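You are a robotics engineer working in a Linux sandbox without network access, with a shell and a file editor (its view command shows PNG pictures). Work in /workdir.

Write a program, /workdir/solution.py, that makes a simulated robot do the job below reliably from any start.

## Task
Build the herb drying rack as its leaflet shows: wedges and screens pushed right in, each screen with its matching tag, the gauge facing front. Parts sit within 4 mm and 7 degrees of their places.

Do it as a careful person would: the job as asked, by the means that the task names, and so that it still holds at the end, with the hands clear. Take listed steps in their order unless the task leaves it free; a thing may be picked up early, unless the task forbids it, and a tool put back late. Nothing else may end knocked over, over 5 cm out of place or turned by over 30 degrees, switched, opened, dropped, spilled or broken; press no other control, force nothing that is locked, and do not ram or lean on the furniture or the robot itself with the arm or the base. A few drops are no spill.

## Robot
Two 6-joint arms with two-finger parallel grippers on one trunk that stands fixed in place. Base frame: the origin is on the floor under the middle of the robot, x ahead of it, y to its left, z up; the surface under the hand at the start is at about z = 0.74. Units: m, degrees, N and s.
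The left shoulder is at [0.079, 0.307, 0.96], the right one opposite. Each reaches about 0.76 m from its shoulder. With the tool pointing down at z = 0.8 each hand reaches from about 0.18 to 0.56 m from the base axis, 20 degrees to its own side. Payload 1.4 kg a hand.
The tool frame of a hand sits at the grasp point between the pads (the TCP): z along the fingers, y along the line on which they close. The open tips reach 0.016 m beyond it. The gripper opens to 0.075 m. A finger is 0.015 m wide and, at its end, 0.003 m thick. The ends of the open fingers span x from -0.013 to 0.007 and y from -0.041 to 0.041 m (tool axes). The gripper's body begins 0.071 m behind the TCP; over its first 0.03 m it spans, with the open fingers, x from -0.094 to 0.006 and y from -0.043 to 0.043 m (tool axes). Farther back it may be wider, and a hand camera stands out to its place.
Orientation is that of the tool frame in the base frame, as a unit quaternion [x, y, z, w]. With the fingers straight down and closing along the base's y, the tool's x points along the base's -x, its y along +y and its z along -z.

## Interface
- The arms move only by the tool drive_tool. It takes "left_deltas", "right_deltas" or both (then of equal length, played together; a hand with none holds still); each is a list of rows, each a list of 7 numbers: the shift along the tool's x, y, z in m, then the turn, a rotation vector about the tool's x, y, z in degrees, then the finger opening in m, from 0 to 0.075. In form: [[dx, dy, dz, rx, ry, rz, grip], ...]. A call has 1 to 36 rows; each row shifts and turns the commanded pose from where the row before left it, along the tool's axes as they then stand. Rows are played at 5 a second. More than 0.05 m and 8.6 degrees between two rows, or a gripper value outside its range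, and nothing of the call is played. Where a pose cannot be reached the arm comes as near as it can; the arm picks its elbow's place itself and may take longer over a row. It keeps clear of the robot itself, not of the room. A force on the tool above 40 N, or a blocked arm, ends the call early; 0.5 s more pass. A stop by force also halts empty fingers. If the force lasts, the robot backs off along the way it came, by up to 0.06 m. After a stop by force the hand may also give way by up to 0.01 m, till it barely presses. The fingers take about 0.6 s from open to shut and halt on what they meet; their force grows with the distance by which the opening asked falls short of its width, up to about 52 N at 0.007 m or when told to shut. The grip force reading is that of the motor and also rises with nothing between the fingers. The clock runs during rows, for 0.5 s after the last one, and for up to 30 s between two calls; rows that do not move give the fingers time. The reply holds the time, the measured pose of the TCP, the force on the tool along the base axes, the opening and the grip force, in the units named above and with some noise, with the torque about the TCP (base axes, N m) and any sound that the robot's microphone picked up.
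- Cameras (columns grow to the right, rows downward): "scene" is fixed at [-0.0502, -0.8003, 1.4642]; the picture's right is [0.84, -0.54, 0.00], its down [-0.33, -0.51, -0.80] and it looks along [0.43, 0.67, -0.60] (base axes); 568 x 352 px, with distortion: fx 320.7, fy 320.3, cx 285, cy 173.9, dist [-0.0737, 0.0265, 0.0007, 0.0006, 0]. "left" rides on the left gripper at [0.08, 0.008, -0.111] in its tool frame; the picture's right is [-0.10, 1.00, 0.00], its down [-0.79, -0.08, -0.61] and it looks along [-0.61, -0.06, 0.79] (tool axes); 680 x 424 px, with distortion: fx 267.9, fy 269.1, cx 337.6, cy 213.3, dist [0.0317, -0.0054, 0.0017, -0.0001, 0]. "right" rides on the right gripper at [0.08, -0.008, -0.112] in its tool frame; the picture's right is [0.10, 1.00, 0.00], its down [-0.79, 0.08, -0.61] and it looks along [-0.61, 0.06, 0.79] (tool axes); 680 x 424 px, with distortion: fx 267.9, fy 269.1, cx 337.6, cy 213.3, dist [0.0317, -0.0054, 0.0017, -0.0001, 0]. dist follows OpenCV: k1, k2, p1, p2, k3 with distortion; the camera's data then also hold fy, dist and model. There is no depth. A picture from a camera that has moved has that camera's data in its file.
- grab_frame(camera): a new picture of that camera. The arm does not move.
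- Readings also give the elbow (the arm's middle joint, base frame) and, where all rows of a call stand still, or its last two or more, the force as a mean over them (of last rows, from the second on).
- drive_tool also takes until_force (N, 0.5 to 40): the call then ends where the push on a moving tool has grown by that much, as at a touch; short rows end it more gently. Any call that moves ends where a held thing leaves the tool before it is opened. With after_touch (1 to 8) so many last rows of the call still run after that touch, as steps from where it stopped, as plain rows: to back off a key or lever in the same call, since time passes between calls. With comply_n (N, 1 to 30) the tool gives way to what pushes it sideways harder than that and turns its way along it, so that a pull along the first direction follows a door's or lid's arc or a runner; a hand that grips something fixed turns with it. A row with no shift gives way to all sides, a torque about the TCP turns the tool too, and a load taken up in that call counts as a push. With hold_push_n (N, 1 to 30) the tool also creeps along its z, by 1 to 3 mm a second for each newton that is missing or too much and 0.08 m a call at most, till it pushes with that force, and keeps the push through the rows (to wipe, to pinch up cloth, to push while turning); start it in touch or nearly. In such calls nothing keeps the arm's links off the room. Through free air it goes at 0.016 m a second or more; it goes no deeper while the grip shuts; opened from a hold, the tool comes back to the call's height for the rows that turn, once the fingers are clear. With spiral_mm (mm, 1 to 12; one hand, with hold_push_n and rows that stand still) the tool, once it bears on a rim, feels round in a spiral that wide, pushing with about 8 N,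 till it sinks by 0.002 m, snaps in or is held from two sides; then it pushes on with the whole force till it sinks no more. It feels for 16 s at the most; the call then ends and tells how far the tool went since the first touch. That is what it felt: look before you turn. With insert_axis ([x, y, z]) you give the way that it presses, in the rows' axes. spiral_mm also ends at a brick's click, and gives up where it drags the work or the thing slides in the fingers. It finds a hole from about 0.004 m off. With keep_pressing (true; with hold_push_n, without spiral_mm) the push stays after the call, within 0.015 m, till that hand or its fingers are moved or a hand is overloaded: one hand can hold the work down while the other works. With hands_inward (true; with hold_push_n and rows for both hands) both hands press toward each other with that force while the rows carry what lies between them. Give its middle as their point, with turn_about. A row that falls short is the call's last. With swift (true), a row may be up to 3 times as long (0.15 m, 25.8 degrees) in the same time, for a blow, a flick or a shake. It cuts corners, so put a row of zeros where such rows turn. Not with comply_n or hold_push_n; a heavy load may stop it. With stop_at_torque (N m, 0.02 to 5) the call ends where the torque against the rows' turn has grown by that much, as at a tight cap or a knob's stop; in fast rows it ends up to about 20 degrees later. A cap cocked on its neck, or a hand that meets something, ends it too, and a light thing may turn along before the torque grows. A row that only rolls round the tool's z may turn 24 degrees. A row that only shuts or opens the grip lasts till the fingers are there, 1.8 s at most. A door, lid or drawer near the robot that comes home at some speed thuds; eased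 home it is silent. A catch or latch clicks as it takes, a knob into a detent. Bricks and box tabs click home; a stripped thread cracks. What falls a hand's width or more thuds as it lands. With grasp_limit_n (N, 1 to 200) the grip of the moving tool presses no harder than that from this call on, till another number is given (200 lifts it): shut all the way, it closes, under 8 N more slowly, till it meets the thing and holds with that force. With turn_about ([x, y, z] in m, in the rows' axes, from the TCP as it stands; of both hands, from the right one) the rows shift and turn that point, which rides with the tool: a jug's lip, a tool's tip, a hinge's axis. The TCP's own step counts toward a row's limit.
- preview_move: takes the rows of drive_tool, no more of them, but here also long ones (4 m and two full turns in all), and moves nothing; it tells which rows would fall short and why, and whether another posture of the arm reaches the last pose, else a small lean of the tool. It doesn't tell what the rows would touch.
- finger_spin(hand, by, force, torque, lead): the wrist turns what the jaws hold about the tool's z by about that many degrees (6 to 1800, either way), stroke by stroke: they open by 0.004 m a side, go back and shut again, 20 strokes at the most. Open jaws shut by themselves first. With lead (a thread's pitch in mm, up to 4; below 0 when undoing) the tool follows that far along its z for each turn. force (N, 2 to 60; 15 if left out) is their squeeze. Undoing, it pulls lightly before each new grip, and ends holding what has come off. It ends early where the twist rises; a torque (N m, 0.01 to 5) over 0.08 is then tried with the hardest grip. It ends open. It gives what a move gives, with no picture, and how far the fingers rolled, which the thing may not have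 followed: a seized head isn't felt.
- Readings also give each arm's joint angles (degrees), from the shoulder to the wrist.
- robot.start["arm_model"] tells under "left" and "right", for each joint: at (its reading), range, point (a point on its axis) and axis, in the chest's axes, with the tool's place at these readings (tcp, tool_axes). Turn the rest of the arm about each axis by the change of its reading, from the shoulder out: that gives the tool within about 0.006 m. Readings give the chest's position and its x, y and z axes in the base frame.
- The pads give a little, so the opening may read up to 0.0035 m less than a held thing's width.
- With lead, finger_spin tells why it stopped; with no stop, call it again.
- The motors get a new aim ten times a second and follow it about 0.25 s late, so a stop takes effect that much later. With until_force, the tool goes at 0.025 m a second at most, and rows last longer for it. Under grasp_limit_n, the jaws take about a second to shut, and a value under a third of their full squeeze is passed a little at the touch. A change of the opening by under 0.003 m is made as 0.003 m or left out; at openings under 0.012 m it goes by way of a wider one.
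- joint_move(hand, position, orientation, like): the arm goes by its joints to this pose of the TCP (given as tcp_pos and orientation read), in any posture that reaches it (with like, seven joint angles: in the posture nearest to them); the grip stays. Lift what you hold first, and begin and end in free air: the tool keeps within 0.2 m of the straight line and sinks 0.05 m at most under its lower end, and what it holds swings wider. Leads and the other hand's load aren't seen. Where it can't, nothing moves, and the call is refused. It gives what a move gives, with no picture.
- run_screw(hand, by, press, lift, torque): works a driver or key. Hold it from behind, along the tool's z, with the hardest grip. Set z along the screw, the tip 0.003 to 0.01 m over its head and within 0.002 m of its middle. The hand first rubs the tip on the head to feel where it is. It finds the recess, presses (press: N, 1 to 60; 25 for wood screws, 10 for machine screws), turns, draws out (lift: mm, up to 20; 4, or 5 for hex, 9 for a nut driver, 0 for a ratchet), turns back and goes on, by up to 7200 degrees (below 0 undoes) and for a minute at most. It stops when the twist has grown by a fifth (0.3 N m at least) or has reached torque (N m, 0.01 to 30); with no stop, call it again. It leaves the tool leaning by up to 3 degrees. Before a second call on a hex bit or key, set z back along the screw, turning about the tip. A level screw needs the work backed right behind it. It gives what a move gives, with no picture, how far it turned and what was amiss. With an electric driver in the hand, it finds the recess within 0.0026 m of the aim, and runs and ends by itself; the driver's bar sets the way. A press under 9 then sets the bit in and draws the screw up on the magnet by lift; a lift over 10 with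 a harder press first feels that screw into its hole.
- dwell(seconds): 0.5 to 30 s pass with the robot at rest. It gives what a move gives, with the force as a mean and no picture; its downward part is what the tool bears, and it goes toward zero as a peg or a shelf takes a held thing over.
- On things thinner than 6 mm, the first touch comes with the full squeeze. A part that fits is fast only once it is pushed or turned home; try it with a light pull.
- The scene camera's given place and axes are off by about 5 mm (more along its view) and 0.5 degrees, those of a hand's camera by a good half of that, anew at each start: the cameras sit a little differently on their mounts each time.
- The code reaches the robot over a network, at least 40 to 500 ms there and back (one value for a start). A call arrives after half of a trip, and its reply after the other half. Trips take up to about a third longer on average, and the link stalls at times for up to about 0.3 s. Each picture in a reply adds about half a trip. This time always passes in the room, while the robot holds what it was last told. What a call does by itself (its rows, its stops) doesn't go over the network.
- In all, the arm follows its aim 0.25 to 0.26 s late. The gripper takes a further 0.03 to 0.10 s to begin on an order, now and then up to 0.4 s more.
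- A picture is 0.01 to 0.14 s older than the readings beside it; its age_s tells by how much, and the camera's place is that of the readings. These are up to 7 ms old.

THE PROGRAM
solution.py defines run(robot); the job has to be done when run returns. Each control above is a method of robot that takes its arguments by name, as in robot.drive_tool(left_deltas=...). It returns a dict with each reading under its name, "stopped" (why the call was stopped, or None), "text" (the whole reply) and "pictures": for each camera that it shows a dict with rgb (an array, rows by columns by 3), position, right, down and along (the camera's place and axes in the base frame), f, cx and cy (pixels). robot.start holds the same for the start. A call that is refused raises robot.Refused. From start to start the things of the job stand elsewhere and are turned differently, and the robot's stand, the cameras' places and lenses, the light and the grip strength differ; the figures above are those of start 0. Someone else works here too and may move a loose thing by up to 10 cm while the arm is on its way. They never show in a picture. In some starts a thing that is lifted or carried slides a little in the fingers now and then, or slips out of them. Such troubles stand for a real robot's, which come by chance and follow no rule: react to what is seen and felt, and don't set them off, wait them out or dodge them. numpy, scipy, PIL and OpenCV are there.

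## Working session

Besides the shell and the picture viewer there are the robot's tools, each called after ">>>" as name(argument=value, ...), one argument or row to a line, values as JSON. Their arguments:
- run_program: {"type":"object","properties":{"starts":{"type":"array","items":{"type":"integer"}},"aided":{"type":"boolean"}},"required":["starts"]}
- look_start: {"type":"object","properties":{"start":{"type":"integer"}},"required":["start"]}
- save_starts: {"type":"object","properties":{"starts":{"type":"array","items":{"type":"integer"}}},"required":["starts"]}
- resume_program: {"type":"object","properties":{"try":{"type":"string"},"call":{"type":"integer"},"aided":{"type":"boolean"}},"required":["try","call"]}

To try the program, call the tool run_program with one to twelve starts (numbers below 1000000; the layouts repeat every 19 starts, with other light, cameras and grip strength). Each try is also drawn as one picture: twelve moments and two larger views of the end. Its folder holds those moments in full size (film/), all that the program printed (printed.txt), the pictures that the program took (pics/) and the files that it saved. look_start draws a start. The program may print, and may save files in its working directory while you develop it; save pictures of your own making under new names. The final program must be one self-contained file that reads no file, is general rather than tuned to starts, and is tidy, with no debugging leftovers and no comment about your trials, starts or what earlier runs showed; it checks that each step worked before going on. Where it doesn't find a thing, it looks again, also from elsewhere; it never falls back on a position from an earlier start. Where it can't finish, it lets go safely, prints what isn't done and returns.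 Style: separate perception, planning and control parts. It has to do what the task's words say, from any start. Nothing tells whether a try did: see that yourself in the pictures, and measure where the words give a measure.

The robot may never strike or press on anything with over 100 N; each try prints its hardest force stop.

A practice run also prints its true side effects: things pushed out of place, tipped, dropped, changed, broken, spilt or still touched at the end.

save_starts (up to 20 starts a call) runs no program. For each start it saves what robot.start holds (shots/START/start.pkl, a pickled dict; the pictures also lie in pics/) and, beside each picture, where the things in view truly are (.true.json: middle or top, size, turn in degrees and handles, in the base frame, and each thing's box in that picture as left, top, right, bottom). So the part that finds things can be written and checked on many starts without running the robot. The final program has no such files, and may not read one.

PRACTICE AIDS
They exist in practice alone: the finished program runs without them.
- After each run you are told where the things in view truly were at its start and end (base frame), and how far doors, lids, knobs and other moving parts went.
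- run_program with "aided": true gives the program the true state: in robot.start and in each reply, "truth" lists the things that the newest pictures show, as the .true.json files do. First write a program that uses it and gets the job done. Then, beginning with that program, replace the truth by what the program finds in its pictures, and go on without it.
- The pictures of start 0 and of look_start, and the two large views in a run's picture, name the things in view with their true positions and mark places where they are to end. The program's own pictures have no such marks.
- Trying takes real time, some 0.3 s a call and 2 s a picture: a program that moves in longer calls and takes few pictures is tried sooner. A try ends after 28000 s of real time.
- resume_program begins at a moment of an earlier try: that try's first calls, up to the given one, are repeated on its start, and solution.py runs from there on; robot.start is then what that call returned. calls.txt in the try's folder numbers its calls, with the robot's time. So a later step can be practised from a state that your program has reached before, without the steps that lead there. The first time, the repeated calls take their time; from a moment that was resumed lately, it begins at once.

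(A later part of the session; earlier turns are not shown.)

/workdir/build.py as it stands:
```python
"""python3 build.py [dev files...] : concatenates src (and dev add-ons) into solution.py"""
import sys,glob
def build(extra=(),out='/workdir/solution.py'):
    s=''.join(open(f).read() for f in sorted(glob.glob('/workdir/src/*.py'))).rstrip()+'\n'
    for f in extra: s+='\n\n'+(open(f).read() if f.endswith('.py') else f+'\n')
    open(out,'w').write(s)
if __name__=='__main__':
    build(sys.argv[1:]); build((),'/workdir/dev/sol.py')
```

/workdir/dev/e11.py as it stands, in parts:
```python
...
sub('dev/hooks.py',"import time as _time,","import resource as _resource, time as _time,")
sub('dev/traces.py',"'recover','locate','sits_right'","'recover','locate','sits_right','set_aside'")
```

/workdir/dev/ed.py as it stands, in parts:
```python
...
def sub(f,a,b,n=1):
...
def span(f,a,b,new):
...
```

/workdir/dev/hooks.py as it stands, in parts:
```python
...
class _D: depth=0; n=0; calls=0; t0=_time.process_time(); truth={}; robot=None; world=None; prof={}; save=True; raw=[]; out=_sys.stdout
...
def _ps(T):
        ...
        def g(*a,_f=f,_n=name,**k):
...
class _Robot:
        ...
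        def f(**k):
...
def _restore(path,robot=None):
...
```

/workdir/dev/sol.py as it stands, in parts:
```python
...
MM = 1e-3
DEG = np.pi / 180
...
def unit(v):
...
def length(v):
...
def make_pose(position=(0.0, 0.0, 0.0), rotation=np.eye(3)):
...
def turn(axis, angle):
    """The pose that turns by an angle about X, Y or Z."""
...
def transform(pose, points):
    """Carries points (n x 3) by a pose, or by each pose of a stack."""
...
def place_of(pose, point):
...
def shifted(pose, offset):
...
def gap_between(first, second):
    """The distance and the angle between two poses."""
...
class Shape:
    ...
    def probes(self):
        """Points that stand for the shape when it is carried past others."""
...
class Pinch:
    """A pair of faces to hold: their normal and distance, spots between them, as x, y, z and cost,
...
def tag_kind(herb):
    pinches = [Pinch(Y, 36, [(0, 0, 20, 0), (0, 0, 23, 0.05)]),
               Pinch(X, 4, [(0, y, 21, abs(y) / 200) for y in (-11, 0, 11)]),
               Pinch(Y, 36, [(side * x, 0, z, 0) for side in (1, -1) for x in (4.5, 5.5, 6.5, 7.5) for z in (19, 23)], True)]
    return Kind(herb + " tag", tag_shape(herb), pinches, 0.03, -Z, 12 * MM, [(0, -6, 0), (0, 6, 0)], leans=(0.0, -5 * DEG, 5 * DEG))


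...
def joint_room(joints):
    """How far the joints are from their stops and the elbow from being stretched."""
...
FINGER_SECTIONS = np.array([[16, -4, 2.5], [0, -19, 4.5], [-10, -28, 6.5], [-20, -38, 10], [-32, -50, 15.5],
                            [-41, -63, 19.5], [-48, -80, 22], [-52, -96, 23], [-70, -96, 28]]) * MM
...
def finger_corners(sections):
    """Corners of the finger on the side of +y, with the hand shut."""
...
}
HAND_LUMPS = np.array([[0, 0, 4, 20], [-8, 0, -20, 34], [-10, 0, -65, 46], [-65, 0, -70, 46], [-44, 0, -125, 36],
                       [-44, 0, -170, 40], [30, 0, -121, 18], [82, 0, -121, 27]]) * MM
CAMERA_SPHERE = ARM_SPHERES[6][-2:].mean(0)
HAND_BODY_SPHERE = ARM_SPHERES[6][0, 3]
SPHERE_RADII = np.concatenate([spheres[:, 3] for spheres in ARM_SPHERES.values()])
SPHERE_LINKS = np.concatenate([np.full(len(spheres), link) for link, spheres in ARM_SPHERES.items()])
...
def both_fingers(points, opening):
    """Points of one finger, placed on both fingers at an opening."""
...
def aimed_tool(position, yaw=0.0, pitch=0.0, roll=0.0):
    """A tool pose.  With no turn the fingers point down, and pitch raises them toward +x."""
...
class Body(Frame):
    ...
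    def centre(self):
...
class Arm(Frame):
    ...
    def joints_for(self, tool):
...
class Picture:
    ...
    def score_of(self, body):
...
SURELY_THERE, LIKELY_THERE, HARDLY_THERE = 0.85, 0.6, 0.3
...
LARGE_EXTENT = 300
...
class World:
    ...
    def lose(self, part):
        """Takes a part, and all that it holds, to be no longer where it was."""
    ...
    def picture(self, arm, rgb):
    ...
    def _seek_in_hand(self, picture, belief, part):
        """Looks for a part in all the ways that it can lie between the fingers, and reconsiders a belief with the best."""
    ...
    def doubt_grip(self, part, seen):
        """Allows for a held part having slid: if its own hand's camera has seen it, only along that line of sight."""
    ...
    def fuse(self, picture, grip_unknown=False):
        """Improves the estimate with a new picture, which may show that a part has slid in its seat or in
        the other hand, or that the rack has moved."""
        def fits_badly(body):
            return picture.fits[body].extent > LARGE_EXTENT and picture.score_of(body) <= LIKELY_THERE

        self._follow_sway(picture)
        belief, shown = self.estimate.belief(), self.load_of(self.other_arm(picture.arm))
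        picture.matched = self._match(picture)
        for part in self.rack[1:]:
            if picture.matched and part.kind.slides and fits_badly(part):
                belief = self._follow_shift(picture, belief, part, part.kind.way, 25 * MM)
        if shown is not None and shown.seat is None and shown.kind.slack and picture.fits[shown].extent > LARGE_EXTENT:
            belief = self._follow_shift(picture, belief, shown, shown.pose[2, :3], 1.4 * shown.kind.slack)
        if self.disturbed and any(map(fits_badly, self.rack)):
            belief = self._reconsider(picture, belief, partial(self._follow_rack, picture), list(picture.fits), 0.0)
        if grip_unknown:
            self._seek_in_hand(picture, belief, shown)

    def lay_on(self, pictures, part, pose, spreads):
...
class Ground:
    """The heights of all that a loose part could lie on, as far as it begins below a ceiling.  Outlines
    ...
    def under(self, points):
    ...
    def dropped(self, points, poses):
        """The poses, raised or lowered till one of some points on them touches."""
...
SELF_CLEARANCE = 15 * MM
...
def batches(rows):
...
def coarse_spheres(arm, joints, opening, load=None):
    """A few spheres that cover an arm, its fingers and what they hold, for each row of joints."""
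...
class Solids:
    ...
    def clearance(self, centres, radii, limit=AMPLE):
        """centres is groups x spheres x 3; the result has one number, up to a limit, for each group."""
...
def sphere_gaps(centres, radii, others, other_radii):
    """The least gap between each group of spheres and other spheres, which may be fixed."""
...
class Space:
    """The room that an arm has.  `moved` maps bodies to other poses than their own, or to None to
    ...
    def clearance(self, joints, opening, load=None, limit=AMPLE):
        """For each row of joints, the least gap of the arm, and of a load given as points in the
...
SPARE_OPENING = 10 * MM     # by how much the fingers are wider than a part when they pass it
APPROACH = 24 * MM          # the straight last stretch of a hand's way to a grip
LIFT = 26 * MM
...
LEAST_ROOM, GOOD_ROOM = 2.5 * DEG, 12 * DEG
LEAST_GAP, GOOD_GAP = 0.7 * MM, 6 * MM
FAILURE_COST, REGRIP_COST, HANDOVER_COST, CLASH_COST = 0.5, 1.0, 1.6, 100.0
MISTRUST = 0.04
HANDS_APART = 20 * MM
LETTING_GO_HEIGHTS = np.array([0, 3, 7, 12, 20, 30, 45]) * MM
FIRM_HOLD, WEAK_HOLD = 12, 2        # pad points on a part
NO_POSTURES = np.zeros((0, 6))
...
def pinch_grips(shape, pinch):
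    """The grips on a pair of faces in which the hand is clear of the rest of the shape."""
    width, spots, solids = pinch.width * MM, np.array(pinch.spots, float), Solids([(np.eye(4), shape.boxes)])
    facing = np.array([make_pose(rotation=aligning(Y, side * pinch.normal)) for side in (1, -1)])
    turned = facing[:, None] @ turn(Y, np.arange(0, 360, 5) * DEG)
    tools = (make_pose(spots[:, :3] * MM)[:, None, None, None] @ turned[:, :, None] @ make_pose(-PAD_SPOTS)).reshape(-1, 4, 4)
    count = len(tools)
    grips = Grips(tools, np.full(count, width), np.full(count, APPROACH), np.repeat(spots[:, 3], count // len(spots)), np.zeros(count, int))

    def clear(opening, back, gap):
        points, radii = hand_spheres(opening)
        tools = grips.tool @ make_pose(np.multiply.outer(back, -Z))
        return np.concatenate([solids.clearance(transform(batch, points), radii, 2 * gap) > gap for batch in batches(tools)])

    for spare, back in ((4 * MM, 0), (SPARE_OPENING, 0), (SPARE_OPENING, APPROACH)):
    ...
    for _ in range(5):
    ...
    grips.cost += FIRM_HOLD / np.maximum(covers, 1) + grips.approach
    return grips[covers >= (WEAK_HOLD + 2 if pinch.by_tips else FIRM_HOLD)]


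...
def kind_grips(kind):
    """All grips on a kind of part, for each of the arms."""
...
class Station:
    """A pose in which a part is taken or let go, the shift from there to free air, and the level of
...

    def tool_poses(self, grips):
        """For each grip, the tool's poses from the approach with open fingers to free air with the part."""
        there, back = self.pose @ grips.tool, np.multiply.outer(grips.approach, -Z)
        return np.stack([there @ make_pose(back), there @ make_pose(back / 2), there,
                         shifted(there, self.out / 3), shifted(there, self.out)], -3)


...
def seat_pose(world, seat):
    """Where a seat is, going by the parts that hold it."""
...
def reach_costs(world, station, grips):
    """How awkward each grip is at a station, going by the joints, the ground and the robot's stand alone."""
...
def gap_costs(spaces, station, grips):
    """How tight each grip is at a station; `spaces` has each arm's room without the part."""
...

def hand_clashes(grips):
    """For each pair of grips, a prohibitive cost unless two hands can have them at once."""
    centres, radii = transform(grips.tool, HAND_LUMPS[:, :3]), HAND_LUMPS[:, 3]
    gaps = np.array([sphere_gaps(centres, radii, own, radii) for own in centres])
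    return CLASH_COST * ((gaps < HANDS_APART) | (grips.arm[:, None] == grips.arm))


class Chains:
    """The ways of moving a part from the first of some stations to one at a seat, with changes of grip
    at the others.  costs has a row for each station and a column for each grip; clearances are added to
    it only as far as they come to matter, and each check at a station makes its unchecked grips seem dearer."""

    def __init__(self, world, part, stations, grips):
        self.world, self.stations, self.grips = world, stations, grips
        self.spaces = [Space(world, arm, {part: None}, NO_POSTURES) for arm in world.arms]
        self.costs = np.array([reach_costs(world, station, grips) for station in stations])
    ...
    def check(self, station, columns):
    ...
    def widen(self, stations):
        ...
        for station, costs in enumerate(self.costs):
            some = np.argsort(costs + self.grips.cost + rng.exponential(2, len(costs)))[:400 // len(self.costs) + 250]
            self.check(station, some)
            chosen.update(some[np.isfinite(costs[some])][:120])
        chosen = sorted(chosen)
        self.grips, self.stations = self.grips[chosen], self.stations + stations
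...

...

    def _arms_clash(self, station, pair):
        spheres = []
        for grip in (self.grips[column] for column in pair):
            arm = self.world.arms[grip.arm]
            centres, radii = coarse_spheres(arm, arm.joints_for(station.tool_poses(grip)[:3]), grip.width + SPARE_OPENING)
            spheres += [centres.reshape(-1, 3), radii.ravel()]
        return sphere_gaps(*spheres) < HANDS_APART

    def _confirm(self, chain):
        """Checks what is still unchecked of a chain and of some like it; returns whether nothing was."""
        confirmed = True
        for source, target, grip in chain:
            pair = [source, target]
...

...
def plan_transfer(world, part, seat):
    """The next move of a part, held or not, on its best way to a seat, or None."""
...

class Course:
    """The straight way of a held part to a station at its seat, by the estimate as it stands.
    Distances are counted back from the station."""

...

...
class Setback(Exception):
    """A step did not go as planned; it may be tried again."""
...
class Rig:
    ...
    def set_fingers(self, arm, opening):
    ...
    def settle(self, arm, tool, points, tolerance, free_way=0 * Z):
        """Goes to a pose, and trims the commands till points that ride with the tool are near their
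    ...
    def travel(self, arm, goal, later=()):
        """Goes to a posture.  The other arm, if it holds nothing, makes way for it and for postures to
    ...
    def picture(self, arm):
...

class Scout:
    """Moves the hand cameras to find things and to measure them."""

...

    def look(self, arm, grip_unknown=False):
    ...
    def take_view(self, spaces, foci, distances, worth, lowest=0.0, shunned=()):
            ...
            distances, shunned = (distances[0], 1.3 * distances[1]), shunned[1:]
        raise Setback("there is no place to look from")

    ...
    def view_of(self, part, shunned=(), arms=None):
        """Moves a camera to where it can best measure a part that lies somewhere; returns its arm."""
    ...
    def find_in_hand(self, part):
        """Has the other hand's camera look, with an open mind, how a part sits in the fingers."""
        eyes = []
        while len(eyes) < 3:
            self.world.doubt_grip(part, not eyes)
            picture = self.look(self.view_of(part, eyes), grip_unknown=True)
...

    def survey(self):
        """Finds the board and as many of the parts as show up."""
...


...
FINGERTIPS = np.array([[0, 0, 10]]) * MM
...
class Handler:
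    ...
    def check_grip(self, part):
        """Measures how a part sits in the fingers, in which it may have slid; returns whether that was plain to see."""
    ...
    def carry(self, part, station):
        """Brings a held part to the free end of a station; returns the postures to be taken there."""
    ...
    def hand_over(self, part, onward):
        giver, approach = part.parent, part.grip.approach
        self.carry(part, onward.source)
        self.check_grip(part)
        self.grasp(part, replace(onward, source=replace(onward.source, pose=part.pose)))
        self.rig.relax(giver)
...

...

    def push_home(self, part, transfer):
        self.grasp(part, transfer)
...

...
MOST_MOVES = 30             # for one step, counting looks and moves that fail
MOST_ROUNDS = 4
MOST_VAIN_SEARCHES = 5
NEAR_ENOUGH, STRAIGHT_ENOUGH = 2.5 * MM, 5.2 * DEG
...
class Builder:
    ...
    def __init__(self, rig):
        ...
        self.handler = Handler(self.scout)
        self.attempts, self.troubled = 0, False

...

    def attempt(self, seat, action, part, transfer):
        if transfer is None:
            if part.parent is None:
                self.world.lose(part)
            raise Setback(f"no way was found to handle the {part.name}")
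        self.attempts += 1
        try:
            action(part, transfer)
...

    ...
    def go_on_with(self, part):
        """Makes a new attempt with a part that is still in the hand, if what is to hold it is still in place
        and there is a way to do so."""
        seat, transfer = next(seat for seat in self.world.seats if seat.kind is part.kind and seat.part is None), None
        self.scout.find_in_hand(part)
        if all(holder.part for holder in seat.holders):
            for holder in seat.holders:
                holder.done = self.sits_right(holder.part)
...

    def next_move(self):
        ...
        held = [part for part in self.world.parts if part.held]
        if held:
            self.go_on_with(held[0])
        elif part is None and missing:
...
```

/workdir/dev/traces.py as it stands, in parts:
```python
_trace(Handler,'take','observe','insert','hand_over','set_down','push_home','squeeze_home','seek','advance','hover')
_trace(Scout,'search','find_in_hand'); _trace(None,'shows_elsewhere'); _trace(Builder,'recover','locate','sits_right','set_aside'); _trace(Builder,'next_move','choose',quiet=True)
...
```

View /workdir/v/a.png

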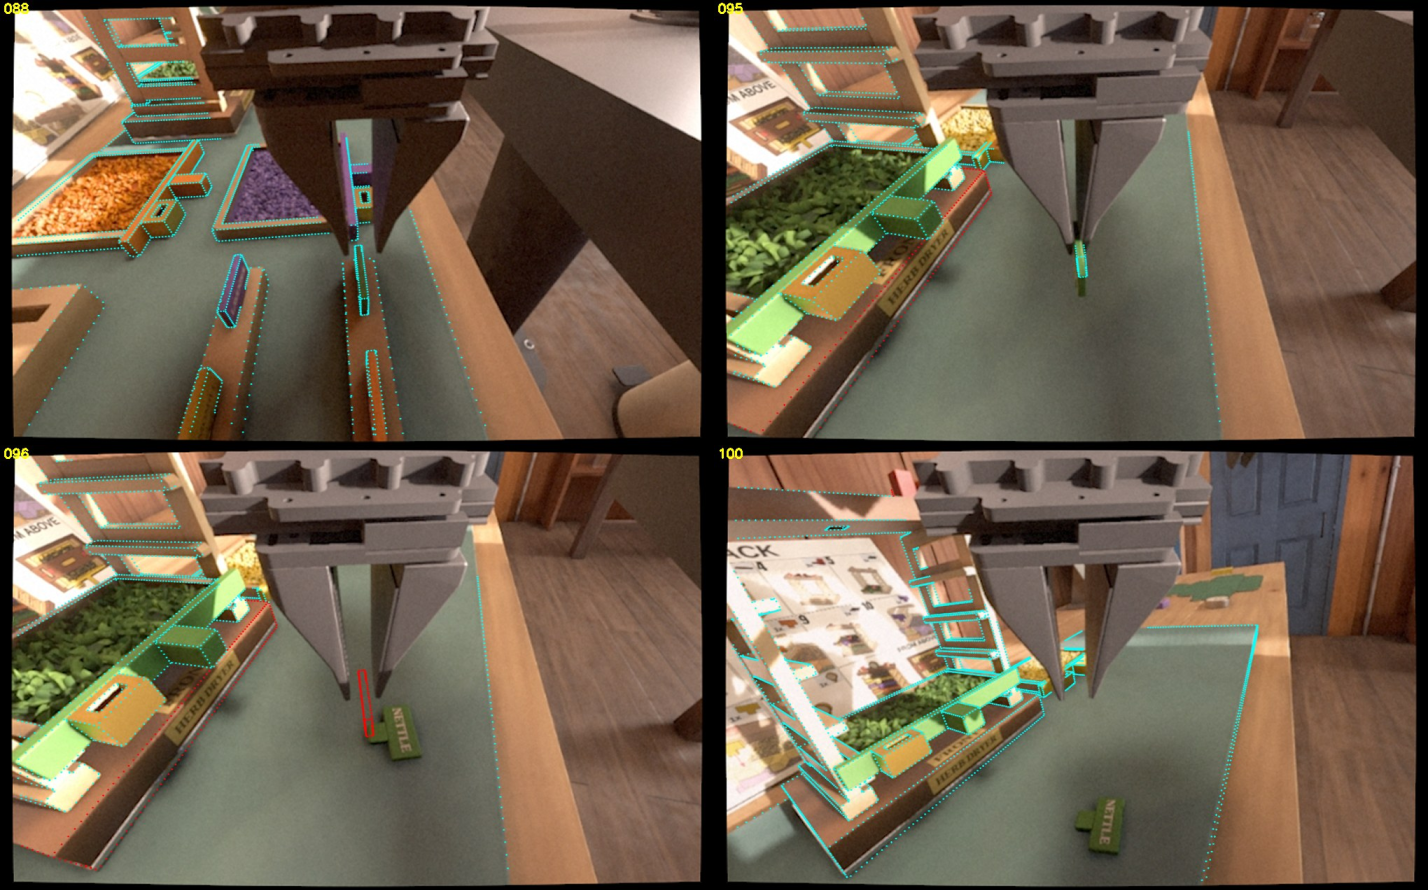

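```bash
cd /workdir/dev; export OMP_NUM_THREADS=1 OPENBLAS_NUM_THREADS=1; cat ed.py
cat > e135.py <<'E'
from ed import *
sub('30','''HAND_LUMPS = np.array([[0, 0, 4, 20], [-8, 0, -20, 34], [-10, 0, -65, 46], [-65, 0, -70, 46], [-44, 0, -125, 36],
                       [-44, 0, -170, 40], [30, 0, -121, 18], [82, 0, -121, 27]]) * MM
''','''HAND_LUMPS = np.array([[0, 0, 4, 20], [-8, 0, -20, 34], [-10, 0, -65, 46], [-65, 0, -70, 46], [-44, 0, -125, 36],
                       [-44, 0, -170, 40], [30, 0, -121, 18], [82, 0, -121, 27]]) * MM
FINGER_LUMPS = np.array([[4, 1, 13, 4], [-3, 1, 13, 4], [3, 2, 5, 5], [-8, 2, 5, 5], [1, 3, -6, 7], [-15, 3, -5, 7],
                         [-4, 6, -22, 12], [-27, 6, -22, 12]]) * MM
''')
sub('25','''               Pinch(X, 4, [(0, y, 21, abs(y) / 200) for y in (-11, 0, 11)]),
               Pinch(Y, 36, [(side * x, 0, z, 0) for side in (1, -1) for x in (4.5, 5.5, 6.5, 7.5) for z in (19, 23)], True)]
''','''               Pinch(X, 4, [(0, y, 21, abs(y) / 200) for y in (-11, 0, 11)] + [(0, 0, 24, 0.3)])]
    pinches += [Pinch(Y, width, [(side * x, 0, z, 0) for side in (1, -1) for x in (4.7, 5.7, 6.7, 7.7) for z in levels], True)
                for width, levels in ((36, (19, 23)), (12, (2,)))]
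''')
sub('52','FAILURE_COST, REGRIP_COST, HANDOVER_COST, CLASH_COST = 0.5, 1.0, 1.6, 100.0','FAILURE_COST, REGRIP_COST, HANDOVER_COST, CLOSENESS_COST, CLASH_COST = 0.5, 1.0, 1.6, 1.0, 100.0')
sub('52','HANDS_APART = 20 * MM\n','HANDS_APART, FINGERS_APART = 20 * MM, 3.5 * MM\n')
sub('52','WEAK_HOLD + 2 if','WEAK_HOLD + 1 if')
sub('52','''    def tool_poses(self, grips):
        """For each grip, the tool's poses from the approach with open fingers to free air with the part."""
        there, back = self.pose @ grips.tool, np.multiply.outer(grips.approach, -Z)
''','''    def approach(self, grips):
        return grips.approach + SELF_CLEARANCE * self.in_air

    def tool_poses(self, grips):
        """For each grip, the tool's poses from the approach with open fingers to free air with the part."""
        there, back = self.pose @ grips.tool, np.multiply.outer(self.approach(grips), -Z)
''')
span('52','def hand_clashes(grips):','class Chains:','''def hand_clashes(grips):
    """For each pair of grips, the cost of two hands having them at once, which is prohibitive where they can't."""
    def nearer(least, centres, radii):
        return np.reshape([sphere_gaps(centres[right], radii, own, radii) < least for own in centres[left]], (len(left), len(right)))

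    left, right = (np.flatnonzero(grips.arm == index) for index in (0, 1))
    lumps = np.array([transform(tool, np.vstack([both_fingers(FINGER_LUMPS[:, :3], width + SPARE_OPENING / 2), HAND_LUMPS[2:, :3]]))
                      for tool, width in zip(grips.tool, grips.width)])
    costs = np.full((len(grips), len(grips)), CLASH_COST)
    costs[np.ix_(left, right)] = nearer(HANDS_APART, transform(grips.tool, HAND_LUMPS[:, :3]), HAND_LUMPS[:, 3]) * (
        CLOSENESS_COST + CLASH_COST * nearer(FINGERS_APART, lumps, np.append(np.tile(FINGER_LUMPS[:, 3], 2), HAND_LUMPS[2:, 3])))
    return np.minimum(costs, costs.T)


''')
span('52','    def _arms_clash(self, station, pair):','    def _confirm(self','''    def _arms_clash(self, station, pair):
        """Whether the arms come too near, but for their fingers while both hold the part."""
        def spheres(grip):
            arm = self.world.arms[grip.arm]
            return coarse_spheres(arm, arm.joints_for(station.tool_poses(grip)[:3:2]), grip.width + SPARE_OPENING)

        (centres, radii), (others, _) = (spheres(self.grips[column]) for column in pair)
        gaps = length(centres[:, None, :, None] - others[:, None]) - radii[0, :, None] - radii[0]
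        gaps[1, 1, len(SPHERE_RADII):, len(SPHERE_RADII):] = np.inf
        return gaps.min() < HANDS_APART

''')
sub('74','''        giver, approach = part.parent, part.grip.approach
        self.carry(part, onward.source)
        self.check_grip(part)
''','''        giver, approach = part.parent, onward.source.approach(part.grip)
        self.carry(part, onward.source)
        if not self.check_grip(part) and not part.shape.small:
            self.scout.find_in_hand(part)
            if gap_between(part.pose, onward.source.pose)[0] > HANDS_APART:
                raise Setback(f"the {part.name} has shifted in the fingers")
''')
sub('44','''        if grip_unknown:
            self._seek_in_hand(picture, belief, shown)
''','''        if grip_unknown or (in_view and not shown.shape.small and picture.score_of(shown) < SURELY_THERE):
            self._seek_in_hand(picture, belief, shown)
''')
sub('44','''        if shown is not None and shown.seat is None and shown.kind.slack and picture.fits[shown].extent > LARGE_EXTENT:
''','''        in_view = shown is not None and shown.seat is None and picture.fits[shown].extent > LARGE_EXTENT
        if in_view and shown.kind.slack:
''')
E
PYTHONPATH=. python3 e135.py; cd ..; python3 build.py; python3 dev/lint.py; cd dev
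cat > g2.py <<'E'
"""g2.py ckglob seat seed n : plans for a part fallen at random"""
import sys; A=sys.argv[1:]; sys.argv=sys.argv[:1]
__name__='x'; exec(open('/workdir/dev/rp.py').read())
import glob,time
rng=np.random.default_rng(int(A[2]))
for it in range(int(A[3])):
    k=int(rng.choice(A[1].split(','))); f=rng.choice(glob.glob('/workdir/runs/%s/ck_%02d_*'%(A[0],k)))
    rig=_restore(f); w=rig.world; seat=w.seats[k]; p=[p for p in w.parts if p.kind is seat.kind and p.seat is None][0]
    rests=[(r,s) for r,s in p.shape.rests]; pr=np.array([s for r,s in rests])**3; g=Ground(w,p); a,b=p.centre,seat_pose(w,seat)[:3,3]
    while True:
        r=rests[rng.choice(len(rests),p=pr/pr.sum())][0]; t=rng.uniform(0,1); xy=(a+(b-a)*t+rng.normal(0,0.04,3))*(1,1,0)
        pose=g.dropped(p.shape.probes[:90],(make_pose(xy)@turn(Z,rng.uniform(-3.14,3.14))@r)[None])[0]
        if np.ptp(g.under(transform(pose,p.shape.mass_centre+1.15*(p.shape.probes-p.shape.mass_centre))))<1*MM: break
    p.value=pose; t=time.time(); tr=plan_transfer(w,p,seat); s=''
    if tr is None:
        gr=kind_grips(p.kind); st=Station(p.pose,LIFT*Z); c=np.isfinite(reach_costs(w,st,gr)); s='NONE picks %d/%d'%(np.isfinite(gap_costs([Space(w,a,{p:None},NO_POSTURES) for a in w.arms],st,gr[c])).sum() if c.any() else 0,c.sum())
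    else: s='c%.1f'%tr.cost
    while tr: s+=' %s%d>%s'%(tr.arm.side[0],tr.grip.width/MM,'air' if tr.target.in_air else 'seat' if tr.target.seat else 'rest%.0f'%(tr.target.cost)); tr=tr.onward
    print(f.split('/')[3][4:],k,'(%.0f %.0f %.0f)'%tuple(p.centre/MM),'%.0fs'%(time.time()-t),s,flush=True)
E
(timeout 500 python3 g2.py '045*' 6,8,10,12 1 24 > g2a.txt 2>&1 &) ; timeout 500 python3 g2.py '045*' 13 2 20; sleep 5; cat g2a.txt
```

```text
"""tiny edit helper: from ed import sub"""
def sub(f,a,b,n=1):
    p='/workdir/'+(f if '/' in f else __import__('glob').glob('/workdir/src/%s*'%f)[0][9:]); s=open(p).read()
    assert s.count(a)==n or (n==0 and a in s),(f,s.count(a),a[:70]); open(p,'w').write(s.replace(a,b))
def span(f,a,b,new):
    p='/workdir/'+(f if '/' in f else __import__('glob').glob('/workdir/src/%s*'%f)[0][9:]); s=open(p).read()
    i=s.index(a); j=s.index(b,i) if b else len(s); open(p,'w').write(s[:i]+new+s[j:])
unused ['run']
attrs {'stop', 'vertices', 'grab_frame', 'Refused', 'start', 'joint_move', 'dwell', 'CELL', 'equations', 'drive_tool'}
lines 3329 longest 142
start98 13 (-24 -8 7) 6s NONE picks 0/416
start101 13 (64 -251 7) 8s c7.1 r44>air l14>rest2 r14>seat
start107 13 (96 -176 7) 7s c6.4 r44>air l14>rest2 r14>seat
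start107 13 (84 -173 7) 6s c4.0 r44>rest2 r14>seat
start101 13 (16 -326 7) 3s c0.8 r44>seat
start99 13 (134 -215 7) 5s c3.5 r44>rest2 l44>seat
start96 13 (97 -327 7) 6s c6.5 r44>air l14>rest2 r14>seat
start99 13 (12 -376 7) 3s c0.8 r44>seat
start99 13 (97 -156 7) 6s c3.9 r44>rest1 r44>seat
start103 13 (72 -345 7) 6s c6.3 r44>air l14>rest2 r14>seat
start95 13 (113 -354 7) 5s c4.5 r44>air l14>seat
start99 13 (43 -218 7) 3s c0.8 r44>seat
start108 13 (105 -179 7) 5s c4.6 r44>rest2 l44>seat
start107 13 (54 -6 33) 7s NONE picks 0/519
start107 13 (56 -277 7) 6s c6.4 r44>air l14>rest2 r14>seat
start104 13 (71 -270 7) 5s c1.8 r44>seat
start105 13 (69 -130 7) 5s c1.8 r44>seat
start99 13 (39 -139 7) 6s NONE picks 4/307
start105 13 (100 -225 7) 6s c6.3 r44>air l14>rest2 r14>seat
start101 13 (104 -363 7) 5s c6.3 r44>air l14>rest2 r14>seat
start96 8 (-52 293 2) 13s NONE picks 4/1384
start101 10 (22 290 2) 10s c2.4 l36>seat
start96 8 (-39 92 2) 12s NONE picks 0/1293
start96 10 (3 234 2) 10s c7.4 l36>rest1 l36>seat
start99 8 (-2 105 2) 11s NONE picks 4/847
start98 8 (-36 107 2) 10s NONE picks 17/1470
start104 10 (-11 204 2) 9s c3.0 l36>seat
start104 6 (-88 291 2) 9s NONE picks 0/626
start95 6 (-42 69 2) 10s NONE picks 0/1118
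start101 10 (7 171 2) 9s c12.0 l36>air r12>air l4>seat
start104 12 (-48 214 2) 9s c2.4 l36>seat
```

```bash
cd /workdir; for d in runs/0[2-4]*; do [ -f $d/log.txt ] && awk -v d=${d#runs/} '/ take /{p=$0; sub(/.* take /,"",p); n++} /left the tool|no longer in the hand/{print d,$2,p}' $d/log.txt; done | paste - - -; cat runs/0[2-4]*/log.txt | grep " take " | sed 's/.* take //; s/.* tag/tag/; s/.* screen/screen/' | sort | uniq -c; cat dev/g2a.txt | tail -13
```

```text
035_start6 c114 top bar	035_start6 c114 top bar	035_start6 c114 top bar
038_start8 c427 calendula screen	038_start8 c427 calendula screen	038_start8 c427 calendula screen
042_start34 c822 gauge	042_start34 c822 gauge	042_start34 c822 gauge
045_start104 c568 chamomile screen	045_start104 c568 chamomile screen	045_start104 c568 chamomile screen
045_start105 c127 top bar	045_start105 c127 top bar	045_start105 c128 top bar
045_start108 c413 nettle screen	045_start108 c413 nettle screen	045_start108 c413 nettle screen
     41 gauge
    198 screen
    100 side frame
    188 tag
     77 top bar
    130 wedge
start96 8 (-52 293 2) 13s NONE picks 4/1384
start101 10 (22 290 2) 10s c2.4 l36>seat
start96 8 (-39 92 2) 12s NONE picks 0/1293
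start96 10 (3 234 2) 10s c7.4 l36>rest1 l36>seat
start99 8 (-2 105 2) 11s NONE picks 4/847
start98 8 (-36 107 2) 10s NONE picks 17/1470
start104 10 (-11 204 2) 9s c3.0 l36>seat
start104 6 (-88 291 2) 9s NONE picks 0/626
start95 6 (-42 69 2) 10s NONE picks 0/1118
start101 10 (7 171 2) 9s c12.0 l36>air r12>air l4>seat
start104 12 (-48 214 2) 9s c2.4 l36>seat
```

```bash
cd /workdir/dev; export OMP_NUM_THREADS=1 OPENBLAS_NUM_THREADS=1
cat > t58.py <<'E'
import sys; sys.argv=sys.argv[:1]
__name__='x'; exec(open('/workdir/dev/rp.py').read())
import time
rig=_restore('/workdir/runs/045_start97/ck_round_c624.pkl'); w=rig.world; seat=w.seats[6]; p=[p for p in w.parts if p.kind is seat.kind][0]
p.known=True
_w=Chains.widen
def widen(s,st):
    t=time.time(); _w(s,st); print('widen',time.time()-t,len(s.grips)); g=s.grips; air=np.array([x.in_air for x in s.stations]); seats=np.array([x.seat is not None for x in s.stations])
    takers=np.isfinite(s.costs[seats]).any(0); print('takers',takers.sum(),[(a,wd,(takers&(g.arm==a)&(g.width==wd*MM)).sum()) for a in (0,1) for wd in (4,12,36)],'air',air.sum())
    for i in np.flatnonzero(np.isfinite(s.costs[0])):
        ok=takers&(s.clashes[i]<50); both=np.isfinite(s.costs[air][:,[i]]+s.costs[air][:,ok])
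        print(g.arm[i],g.width[i],_ps(p.pose@g.tool[i]@turn(Y,np.pi)),'%.1f'%g.cost[i],s.checked[0,i],'partners',(s.clashes[i]<50).sum(),ok.sum(),'stations',np.isfinite(s.costs[air,i]).sum(),both.any(1).sum())
Chains.widen=widen
_a=Chains._arms_clash
def ac(s,*a): r=_a(s,*a); print('clash' if r else 'free',end=' '); return r
Chains._arms_clash=ac
tr=plan_transfer(w,p,seat)
while tr: print(tr.cost,tr.arm.side,tr.grip.width,_ps(tr.target.pose)); tr=tr.onward
E
python3 t58.py | cut -c1-250 | head -90
```

```text
widen 2.5521328449249268 318
takers 104 [(0, 4, np.int64(6)), (0, 12, np.int64(0)), (0, 36, np.int64(53)), (1, 4, np.int64(6)), (1, 12, np.int64(0)), (1, 36, np.int64(39))] air 200
0 0.036000000000000004 (-111.9 -4.3 8.5|18.8 25.2 0.1) 0.9 False partners 0 0 stations 25 0
0 0.036000000000000004 (-110.2 -3.7 7.1|18.8 30.2 0.1) 0.8 False partners 0 0 stations 24 0
0 0.036000000000000004 (-111.8 -4.3 5.7|-161.3 -10.2 -0.1) 0.8 False partners 5 0 stations 31 0
0 0.036000000000000004 (-111.6 -4.2 17.5|-161.3 9.8 -0.1) 4.0 True partners 8 0 stations 27 0
0 0.036000000000000004 (-109.0 -3.3 9.6|-161.2 -35.2 -0.1) 0.9 False partners 3 0 stations 31 0
0 0.036000000000000004 (-121.3 -7.5 15.9|18.7 -34.8 0.1) 4.0 False partners 9 0 stations 19 0
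0 0.036000000000000004 (-115.8 -5.6 12.6|18.7 -24.8 0.1) 0.9 False partners 5 0 stations 19 0
0 0.012 (-90.1 3.1 7.7|-161.2 -30.2 -0.1) 1.2 False partners 30 5 stations 29 3
1 0.036000000000000004 (-118.2 -6.4 7.5|18.7 -14.8 0.1) 0.9 False partners 5 0 stations 22 0
4.9561706361781095 left 0.036000000000000004 (9.4 42.4 52.3|0.1 5.0 -0.1)
```

```bash
cd /workdir/dev; export OMP_NUM_THREADS=1 OPENBLAS_NUM_THREADS=1
cat > e136.py <<'E'
from ed import *
sub('52','''            some = np.argsort(costs + self.grips.cost + rng.exponential(2, len(costs)))[:400 // len(self.costs) + 250]
            self.check(station, some)
            chosen.update(some[np.isfinite(costs[some])][:120])
''','''            order, good = np.argsort(costs + self.grips.cost + rng.exponential(2, len(costs))), []
            for some in np.array_split(order[:2400], 8):
                if len(good) < 60:
                    self.check(station, some)
                    good.extend(some[np.isfinite(costs[some])])
            chosen.update(good[:120])
''')
E
PYTHONPATH=. python3 e136.py; cd ..; python3 build.py; cd dev; sed -i 's/    while True:/    for _ in range(300):/' g2.py
(timeout 550 python3 g2.py '045*' 6,8 3 24 > g2a.txt 2>&1 &) ; timeout 550 python3 g2.py '045*' 6,8,10,12 1 24; sleep 5; cat g2a.txt
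```

```text
start96 8 (-52 293 2) 18s c8.3 l36>rest1 l36>seat
start101 10 (22 290 2) 16s c2.4 l36>seat
start96 8 (-39 92 2) 20s NONE picks 0/1293
start96 10 (3 234 2) 16s c6.6 l12>air r4>seat
start99 8 (-2 105 2) 16s c9.0 r36>rest3 r4>seat
start98 8 (-36 107 2) 19s c7.8 l12>air r36>seat
start104 10 (-11 204 2) 18s c3.0 l36>seat
start104 6 (-88 291 2) 19s NONE picks 0/626
start95 6 (-42 69 2) 19s NONE picks 0/1118
start101 10 (7 171 2) 13s c6.1 l12>air r36>seat
start104 12 (-48 214 2) 10s c2.4 l36>seat
start101 12 (-112 259 2) 10s c2.4 l36>seat
start95 10 (35 139 2) 11s NONE picks 0/393
start107 12 (-28 269 2) 11s c8.0 l12>air r36>seat
start101 12 (31 264 2) 10s c2.4 l36>seat
start103 8 (-52 64 2) 13s c7.9 r12>air l36>seat
start105 12 (18 126 2) 12s c7.1 l36>rest3 l4>seat
start96 6 (-57 180 11) 15s c6.2 l12>air r36>seat
start101 8 (-9 64 2) 15s NONE picks 0/1484
start101 12 (-8 323 2) 11s c6.1 l12>air r36>seat
start101 10 (30 281 2) 12s c8.1 l12>air r36>seat
start95 6 (-97 302 2) 15s c4.9 l36>seat
start99 8 (-26 65 2) 13s c6.9 l36>rest3 r36>seat
start104 12 (13 229 2) 10s c8.1 l12>air r36>seat
start108 8 (-34 96 2) 19s NONE picks 0/987
start108 6 (-86 298 2) 18s c9.4 l12>rest1 l36>seat
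start101 8 (-16 68 2) 19s c7.5 r36>rest1 l36>seat
start97 6 (-99 104 2) 20s c7.7 l36>rest1 l36>seat
start96 8 (-54 244 11) 21s c2.8 l36>seat
start95 8 (10 177 2) 16s c6.3 l12>air r36>seat
start108 6 (-47 103 2) 19s c7.4 r36>rest1 l36>seat
start104 6 (-28 82 2) 19s c6.6 r12>air l36>seat
start97 6 (7 128 2) 18s c12.7 r36>air l12>air r36>seat
start104 6 (-58 181 11) 14s c7.7 l36>rest1 l36>seat
start107 8 (26 123 2) 13s c4.6 r36>seat
start107 6 (-71 219 12) 15s c6.2 l12>air r36>seat
start107 6 (-55 221 12) 14s c6.1 l12>air r36>seat
start107 6 (-78 245 12) 14s c4.9 l36>seat
start97 6 (25 117 2) 14s NONE picks 0/1051
start103 6 (-71 334 2) 11s c8.1 l36>rest1 l36>seat
start95 8 (-47 209 11) 14s c7.8 l12>air r36>seat
start108 8 (-84 408 2) 11s NONE picks 0/655
start105 8 (-46 220 11) 15s c7.4 l36>rest1 l36>seat
start103 8 (31 239 2) 13s c2.5 l36>seat
start99 6 (-4 163 2) 14s c7.8 l12>rest1 l36>seat
start101 8 (-43 54 2) 12s c4.0 l36>seat
 229 2) 17s c11.2 l36>air r12>air l4>seat
```

```bash
cd /workdir; sed -n 1,142p src/10_geometry.py | grep -A1 "^def " | grep -v "^--" | cut -c1-150 | paste - - | cut -c1-200; grep -n "self.probes\|self.corners\|self.small\|self.rests" src/20_shapes.py | cut -c1-200; cat src/00_head.py
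```

```text
def unit(v):	    return v / np.maximum(np.linalg.norm(v, axis=-1, keepdims=True), 1e-12)
def length(v):	    return np.linalg.norm(v, axis=-1)
def make_pose(position=(0.0, 0.0, 0.0), rotation=np.eye(3)):	    position, rotation = np.asarray(position, float), np.asarray(rotation, float)
def shift_mm(x=0.0, y=0.0, z=0.0):	    return make_pose(np.array([x, y, z], float) * MM)
def rotation_of(vector):	    vector = np.array(vector, float)
def turn(axis, angle):	    """The pose that turns by an angle about X, Y or Z."""
def invert(pose):	    back = np.swapaxes(pose[..., :3, :3], -1, -2)
def transform(pose, points):	    """Carries points (n x 3) by a pose, or by each pose of a stack."""
def place_of(pose, point):	    return pose[..., :3, :3] @ point + pose[..., :3, 3]
def shifted(pose, offset):	    return make_pose(offset) @ pose
def twist_pose(twist):	    twist = np.asarray(twist, float)
def pose_twist(pose):	    vector = Rotation.from_matrix(pose[..., :3, :3].reshape(-1, 3, 3)).as_rotvec()
def adjoint(pose):	    """Turns a twist in a pose's own axes into one in the axes that the pose is given in."""
def gap_between(first, second):	    """The distance and the angle between two poses."""
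def blend(first, second, fractions):	    """Poses on the straight, evenly turning way from one pose to another."""
def aligning(source, target):	    """The smallest rotation that takes one unit vector to another."""
def box_corners(boxes):	    return boxes[..., np.array(list(itertools.product((0, 3), repeat=3))) + np.arange(3)].reshape(-1, 3)
def box_distance(points, boxes):	    """Signed distance from each point to each box; a box is its lowest and its highest corner."""
def boxes_hide(eye, points, boxes):	    """Whether any box lies on the line of sight from the eye to each point."""
def hull_hides(eye, points, planes):	    """The same for a convex solid, given by the equations of its faces."""
def spheres_hide(eye, points, centres, radii):	    sight = points - eye
90:        self.small = self.radius < 50 * MM
110:        for plane in np.unique(ConvexHull(self.corners).equations.round(4), axis=0):
112:            points = transform(pose, self.corners)
167:        return np.vstack([self.corners[::1 + len(self.corners) // 50], self.edges.thinned(140).points])
"""Builds the herb drying rack with a two-armed robot.

The file has these parts, each using only those before it:

  Geometry     poses, boxes and lines of sight
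  Parts        the shapes of the kit, how each part can be held, and where it belongs
  Arms         kinematics, bulk and the ways in which a light arm differs from its readings
  Perception   one estimate of the arms' errors and all poses, fitted to edges in the pictures
  Planning     clearances, paths, camera views, grips and regrips
  Control      moving the arms and fingers, and pushing
  Task         the steps of the leaflet, each checked before the next

All poses are kept in the frame of the work board: its origin is the middle of the board's top,
x points away from the robot, y to the robot's left and z up.
"""

import itertools
from collections import defaultdict
from contextlib import suppress
from dataclasses import dataclass, replace
from functools import cache, cached_property, partial

import cv2
import numpy as np
from scipy.spatial import ConvexHull
from scipy.spatial.transform import Rotation
```

```bash
cd /workdir/dev; export OMP_NUM_THREADS=1 OPENBLAS_NUM_THREADS=1
cat > e137.py <<'E'
from ed import *
sub('52','''class Course:
''','''def plan_shove(world, part, count=3000):
    """How shut fingers push a lying part to where it has more room: an arm and its tool's poses, or None."""
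    rng, shape, ground = world.rng, part.shape, Ground(world, part, np.inf)
    points, middle = transform(part.pose, shape.probes), place_of(part.pose, shape.mass_centre)
    level, ways = points[:, 2].min(), turn(Z, rng.uniform(-np.pi, np.pi, count))[:, :3, 0]
    strokes = ways * rng.uniform(*SHOVE_LENGTHS, (count, 1))
    behind = (*middle[:2], level + 1.5 * MM) - ways * (((middle - points) @ ways.T).max(0)[:, None] + SPARE_OPENING)
    tools = aimed_tool(0 * Z, *rng.uniform((-90, -10, -100), (90, 55, 100), (count, 3)).T * DEG)
    tips = transform(tools, both_fingers(finger_corners(FINGER_SECTIONS[:1]), 0.0))
    starts = shifted(tools, behind - np.column_stack([tips.mean(1)[:, :2], tips.min(1)[:, 2]]))
    ends, back = shifted(starts, strokes), make_pose(-APPROACH * Z)
    poses = np.stack([starts @ back, starts, shifted(starts, strokes / 2), ends, shifted(ends @ back, -SPARE_OPENING * ways)], 1)
    around = middle + strokes[:, None] + rng.normal(0, 20 * MM + shape.radius, (200, 3))
    crowding = np.sqrt(np.abs(ground.under(around))).mean(1) + 0.1 * length(middle + strokes)
    free = np.all([(ground.under(points + share * strokes[:, None]) < points[:, 2] + 2 * MM).all(1) for share in (0.3, 0.6, 1)], 0)
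    for chosen in batches(np.flatnonzero(free)[np.argsort(crowding[free])]):
        for arm in world.arms:
            joints, space = arm.joints_for(poses[chosen]), Space(world, arm, {part: None}, NO_POSTURES)
            for row in np.flatnonzero(joint_room(joints).min(1) > LEAST_ROOM):
                if space.clearance(joints[row], 0.0).min() > LEAST_GAP:
                    return arm, poses[chosen[row]]
    return None


class Course:
''')
sub('52','FIRM_HOLD, WEAK_HOLD','SHOVE_LENGTHS = 30 * MM, 70 * MM\nFIRM_HOLD, WEAK_HOLD')
E
PYTHONPATH=. python3 e137.py; sed -n 1,79p ../src/54_views.py
```

```text
# ==================================================================================================
# Planning: where to take pictures from
# ==================================================================================================

VIEW_ROOM = 4 * DEG
VIEW_CLEARANCE = 18 * MM
VIEWS_COMPARED = 24
AMPLE_EXTENT = 250          # pixels of edges by which a thing is known for sure


def point_rows(points):
    """How points shift with a twist about the origin: three rows for each point."""
    return np.vstack([np.hstack([np.eye(3), np.cross(np.eye(3), point).T]) for point in points])


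def view_postures(world, arm, space, foci, distances, lowest, shunned):
    """Random free postures whose camera has one of the foci in view, from none of the shunned directions."""
    rng, count = world.rng, 1500
    focus = foci[rng.integers(len(foci), size=count)]
    outward = focus - arm.parent.pose[:3, 3]
    tools = aimed_tool(np.zeros(3), np.arctan2(outward[:, 1], outward[:, 0]) + rng.normal(0, 50 * DEG, count),
                       rng.uniform(-25, 95, count) * DEG, rng.normal(0, 40 * DEG, count))
    rays = unit(world.lenses[arm].rays(rng.uniform((190, 60), (490, 200), (count, 2))))
    in_tool = transform(arm.camera.value, rays * rng.uniform(*distances, (count, 1)))
    tools[:, :3, 3] = focus - (tools[:, :3, :3] @ in_tool[..., None])[..., 0]
    joints, eyes = arm.joints_for(tools), place_of(tools, arm.camera.value[:3, 3])
    good = (joint_room(joints) > VIEW_ROOM) & (np.minimum(tools[:, 2, 3], eyes[:, 2]) > lowest)
    for eye in shunned:
        good &= (unit(eyes - focus) * unit(eye - focus)).sum(1) < np.cos(25 * DEG)
    joints = joints[good][:12 * VIEWS_COMPARED]
    return joints[space.clearance(joints, arm.opening) > VIEW_CLEARANCE][:VIEWS_COMPARED] if len(joints) else joints


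def ranked_views(world, spaces, foci, distances, worth, lowest=0.0, shunned=()):
    """Pairs of an arm and its joints, the most worthwhile first; `spaces` has the room of each arm
    that may move, and worth(arm, sight) rates an arm as it stands."""
    views = []
    for arm, space in spaces.items():
        sight, present = Sight(world, arm), arm.joints
        for joints in view_postures(world, arm, space, np.reshape(foci, (-1, 3)), distances, lowest, shunned):
            arm.joints = joints
            views.append((worth(arm, sight) * np.exp(-0.25 * length((joints - present) * JOINT_LEVERS)), arm, joints))
            arm.joints = present
    return [(arm, joints) for value, arm, joints in sorted(views, key=lambda view: -view[0]) if value > 0]


def measuring_worth(world, bodies, question):
    """Rates a view by how much it would sharpen some quantities, given as rows over the unknowns."""
    estimate = world.estimate
    before = np.trace(question @ estimate.covariance @ question.T)

    def worth(arm, sight):
        camera, information = arm.camera.pose, np.zeros((estimate.size, estimate.size))
        for body in bodies:
            few = body.shape.sketch[0][0]
            edges = sight.visible(camera, body, few).moved(body.pose)
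            if len(edges) >= 8:
                _, _, rows, across, along = edge_geometry(sight.lens, camera, edges)
                share = len(body.shape.edges) / len(few)
                weights = edge_weights(0.3 * share, edges.labels, across, along * body.shape.spacing)
                weights *= min(share * along.sum() * body.shape.spacing / AMPLE_EXTENT, 1) ** 3
                jacobian = estimate.relative_jacobian(body, arm.camera)
                information += jacobian.T @ (edge_information(sight.lens, camera, edges, rows, weights) @ rows) @ jacobian
        return np.log(before / np.trace(question @ estimate.narrowed(information) @ question.T))

    return worth


def sharpness(sight, camera, points):
    """From 0 to 1, how well a camera shows small things at points on the ground."""
    offsets = camera[:3, 3] - points
    return sight.sees(camera, points) * np.minimum(0.3 / length(offsets), 1) ** 2 * np.clip(1.5 * unit(offsets)[:, 2], 0, 1)


def covering_worth(points, needs):
    """Rates a view by how much it shows of ground that needs looking at."""
    return lambda arm, sight: needs @ sharpness(sight, arm.camera.pose, points)
```

```bash
cd /workdir/dev; export OMP_NUM_THREADS=1 OPENBLAS_NUM_THREADS=1
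cat > e138.py <<'E'
from ed import *
span('52','def plan_shove(','class Course:','''def shoving_strokes(world, part, count=3000):
    """Ways in which shut fingers could push a lying part along, as five poses of the tool from free air
    to free air; those first that leave it with the most room."""
    rng, shape, ground = world.rng, part.shape, Ground(world, part, part.centre[2])
    points, middle = transform(part.pose, shape.probes), place_of(part.pose, shape.mass_centre)
    ways = turn(Z, rng.uniform(-np.pi, np.pi, count))[:, :3, 0]
    shifts, back = ways * rng.uniform(*SHOVE_LENGTHS, (count, 1)), make_pose(-APPROACH * Z)
    behind = (*middle[:2], points[:, 2].min() + 1.5 * MM) - ways * (((middle - points) @ ways.T).max(0)[:, None] + SPARE_OPENING)
    tools = aimed_tool(0 * Z, *rng.uniform((-90, -10, -100), (90, 55, 100), (count, 3)).T * DEG)
    tips = transform(tools, both_fingers(finger_corners(FINGER_SECTIONS[:1]), 0.0))
    starts = shifted(tools, behind - np.column_stack([tips.mean(1)[:, :2], tips.min(1)[:, 2]]))
    ends = shifted(starts, shifts)
    poses = np.stack([starts @ back, starts, shifted(starts, shifts / 2), ends, shifted(ends @ back, -SPARE_OPENING * ways)], 1)
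    around = middle + shifts[:, None] + rng.normal(0, 20 * MM + shape.radius, (200, 3))
    crowding = np.sqrt(np.abs(ground.under(around))).mean(1) + 0.1 * length(middle + shifts)
    free = np.all([(ground.under(points + share * shifts[:, None]) < points[:, 2] + 2 * MM).all(1) for share in (0.3, 0.6, 1)], 0)
    return poses[free][np.argsort(crowding[free])]


def plan_shove(world, part):
    """An arm and a stroke for it that gives a lying part more room, or None."""
    spaces = {arm: [Space(world, arm, moved, NO_POSTURES) for moved in ({}, {part: None})] for arm in world.arms}
    for strokes, arm in itertools.product(batches(shoving_strokes(world, part)), world.arms):
        for stroke, joints in zip(strokes, arm.joints_for(strokes) if len(strokes) else ()):
            if joint_room(joints).min() > LEAST_ROOM and all(
                    space.clearance(rows, 0.0).min() > LEAST_GAP for space, rows in zip(spaces[arm], (joints[:2], joints[2:]))):
                return arm, stroke
    return None


''')
sub('74','''    def push_home(self''','''    def shove(self, arm, stroke):
        rig, postures = self.rig, arm.joints_for(stroke)
        rig.set_fingers(arm, 0.0)
        rig.travel(arm, postures[0], postures)
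        self.scout.look(arm)
        for tool in stroke[1:]:
            rig.settle(arm, tool, FINGERTIPS, 1.5 * MM)

    def push_home(self''')
sub('78','''            if part.parent is None:
                self.world.lose(part)
            raise Setback(f"no way was found to handle the {part.name}")
        self.attempts += 1
''','''            if part.parent is None:
                self.give_room(part)
            raise Setback(f"no way was found to handle the {part.name}")
        self.attempts += 1
''')
sub('78','''    def attempt(self''','''    def give_room(self, part):
        """Pushes a part that can't be taken where it lies a little way off, and has it looked for anew."""
        plan = plan_shove(self.world, part)
        try:
            if plan is not None:
                self.handler.shove(*plan)
        finally:
            self.world.lose(part)

    def attempt(self''')
sub('78','''        """Makes a new attempt with a part that is still in the hand, if what is to hold it is still in place
        and there is a way to do so."""''','''        """Makes a new attempt with a part that is still in the hand, if what is to hold it is still in place,
        there is a way to do so, and this hasn't been tried too often."""''')
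sub('78','''        if all(holder.part for holder in seat.holders):
''','''        self.retries += 1
        if all(holder.part for holder in seat.holders) and self.retries <= MOST_RETRIES:
''')
sub('78','''        if held:
            self.go''','''        self.retries *= bool(held)
        if held:
            self.go''')
sub('78','self.attempts, self.troubled = 0, False','self.attempts, self.retries, self.troubled = 0, 0, False')
sub('78','MOST_ROUNDS = 4\n','MOST_RETRIES = 5            # without letting go of a part\nMOST_ROUNDS = 4\n')
sub('70','''class Scout:
''','''class NoView(Setback):
    """No camera can be brought to where it would show something."""


class Scout:
''')
sub('70','raise Setback("there is no place to look from")','raise NoView("there is no place to look from")')
span('70','''        eyes = []
        while len(eyes) < 3:
            self.world.doubt_grip(part, not eyes)''','    def survey','''        pictures = []
        with suppress(NoView):
            while len(pictures) < 3 and all(picture.score_of(part) < SURELY_THERE for picture in pictures):
                self.world.doubt_grip(part, not pictures)
                pictures.append(self.look(self.view_of(part, [picture.pose[:3, 3] for picture in pictures]), grip_unknown=True))

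''')
sub('dev/traces.py',"'hand_over',","'hand_over','shove',")
sub('dev/g2.py',"    else: s='c%.1f'%tr.cost","""        t1=time.time(); pl=plan_shove(w,p); s+=' shove %.0fs '%(time.time()-t1)
        if pl:
            d=(pl[1][3]-pl[1][1])[:3,3]; p.value=shifted(p.pose,d-5*MM*unit(d)); tr=plan_transfer(w,p,seat); s+=str((d/MM).round())+(' c%.1f'%tr.cost if tr else ' NONE')
    else: s='c%.1f'%tr.cost""")
E
PYTHONPATH=. python3 e138.py; cd ..; python3 build.py; python3 dev/lint.py; cd dev
(timeout 550 python3 g2.py '045*' 13 2 40 > g2a.txt 2>&1 &) ; timeout 550 python3 g2.py '045*' 6,8,10,12 1 20 | grep NONE; sleep 5; grep NONE g2a.txt; wc -l g2a.txt
```

```text
unused ['run']
attrs {'vertices', 'drive_tool', 'CELL', 'stop', 'joint_move', 'start', 'grab_frame', 'equations', 'dwell', 'Refused'}
lines 3385 longest 142
start96 8 (-69 34 2) 23s NONE picks 0/1293 shove 0s [-32. -62.   0.] c11.0 l36>air r4>rest3 l36>seat
start104 6 (-62 291 2) 18s NONE picks 0/626 shove 0s [31. -0.  0.] NONE
start95 6 (-86 21 2) 22s NONE picks 0/1118 shove 0s [-46. -52.   0.] c11.4 l12>air r36>rest3 r36>seat
start95 10 (-14 124 2) 18s NONE picks 0/393 shove 0s [-54. -16.   0.] c12.4 r36>air l12>air r36>seat
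start101 8 (-48 23 2) 21s NONE picks 0/1484 shove 0s [-43. -45.   0.] NONE
start98 13 (-69 34 7) 11s NONE picks 0/416 shove 0s [-48.  45.   0.] c5.7 l44>rest2 r14>rest2 r44>seat
start107 13 (54 -6 33) 14s NONE picks 0/519 shove 6s 
start99 13 (-15 -176 7) 10s NONE picks 4/307 shove 0s [-58. -39.   0.] c5.4 r44>air l14>seat
start107 13 (72 -9 33) 14s NONE picks 0/378 shove 7s 
start105 13 (192 -232 -5) 6s NONE picks 0/7 shove 0s [-6. 58.  0.] NONE
start98 13 (86 -316 7) 7s NONE picks 0/200 shove 0s [-37.  56.   0.] c5.6 r44>air l44>seat
start98 13 (30 -180 7) 5s NONE picks 0/150 shove 0s [-70.   2.   0.] c0.9 r44>seat
40 g2a.txt
```

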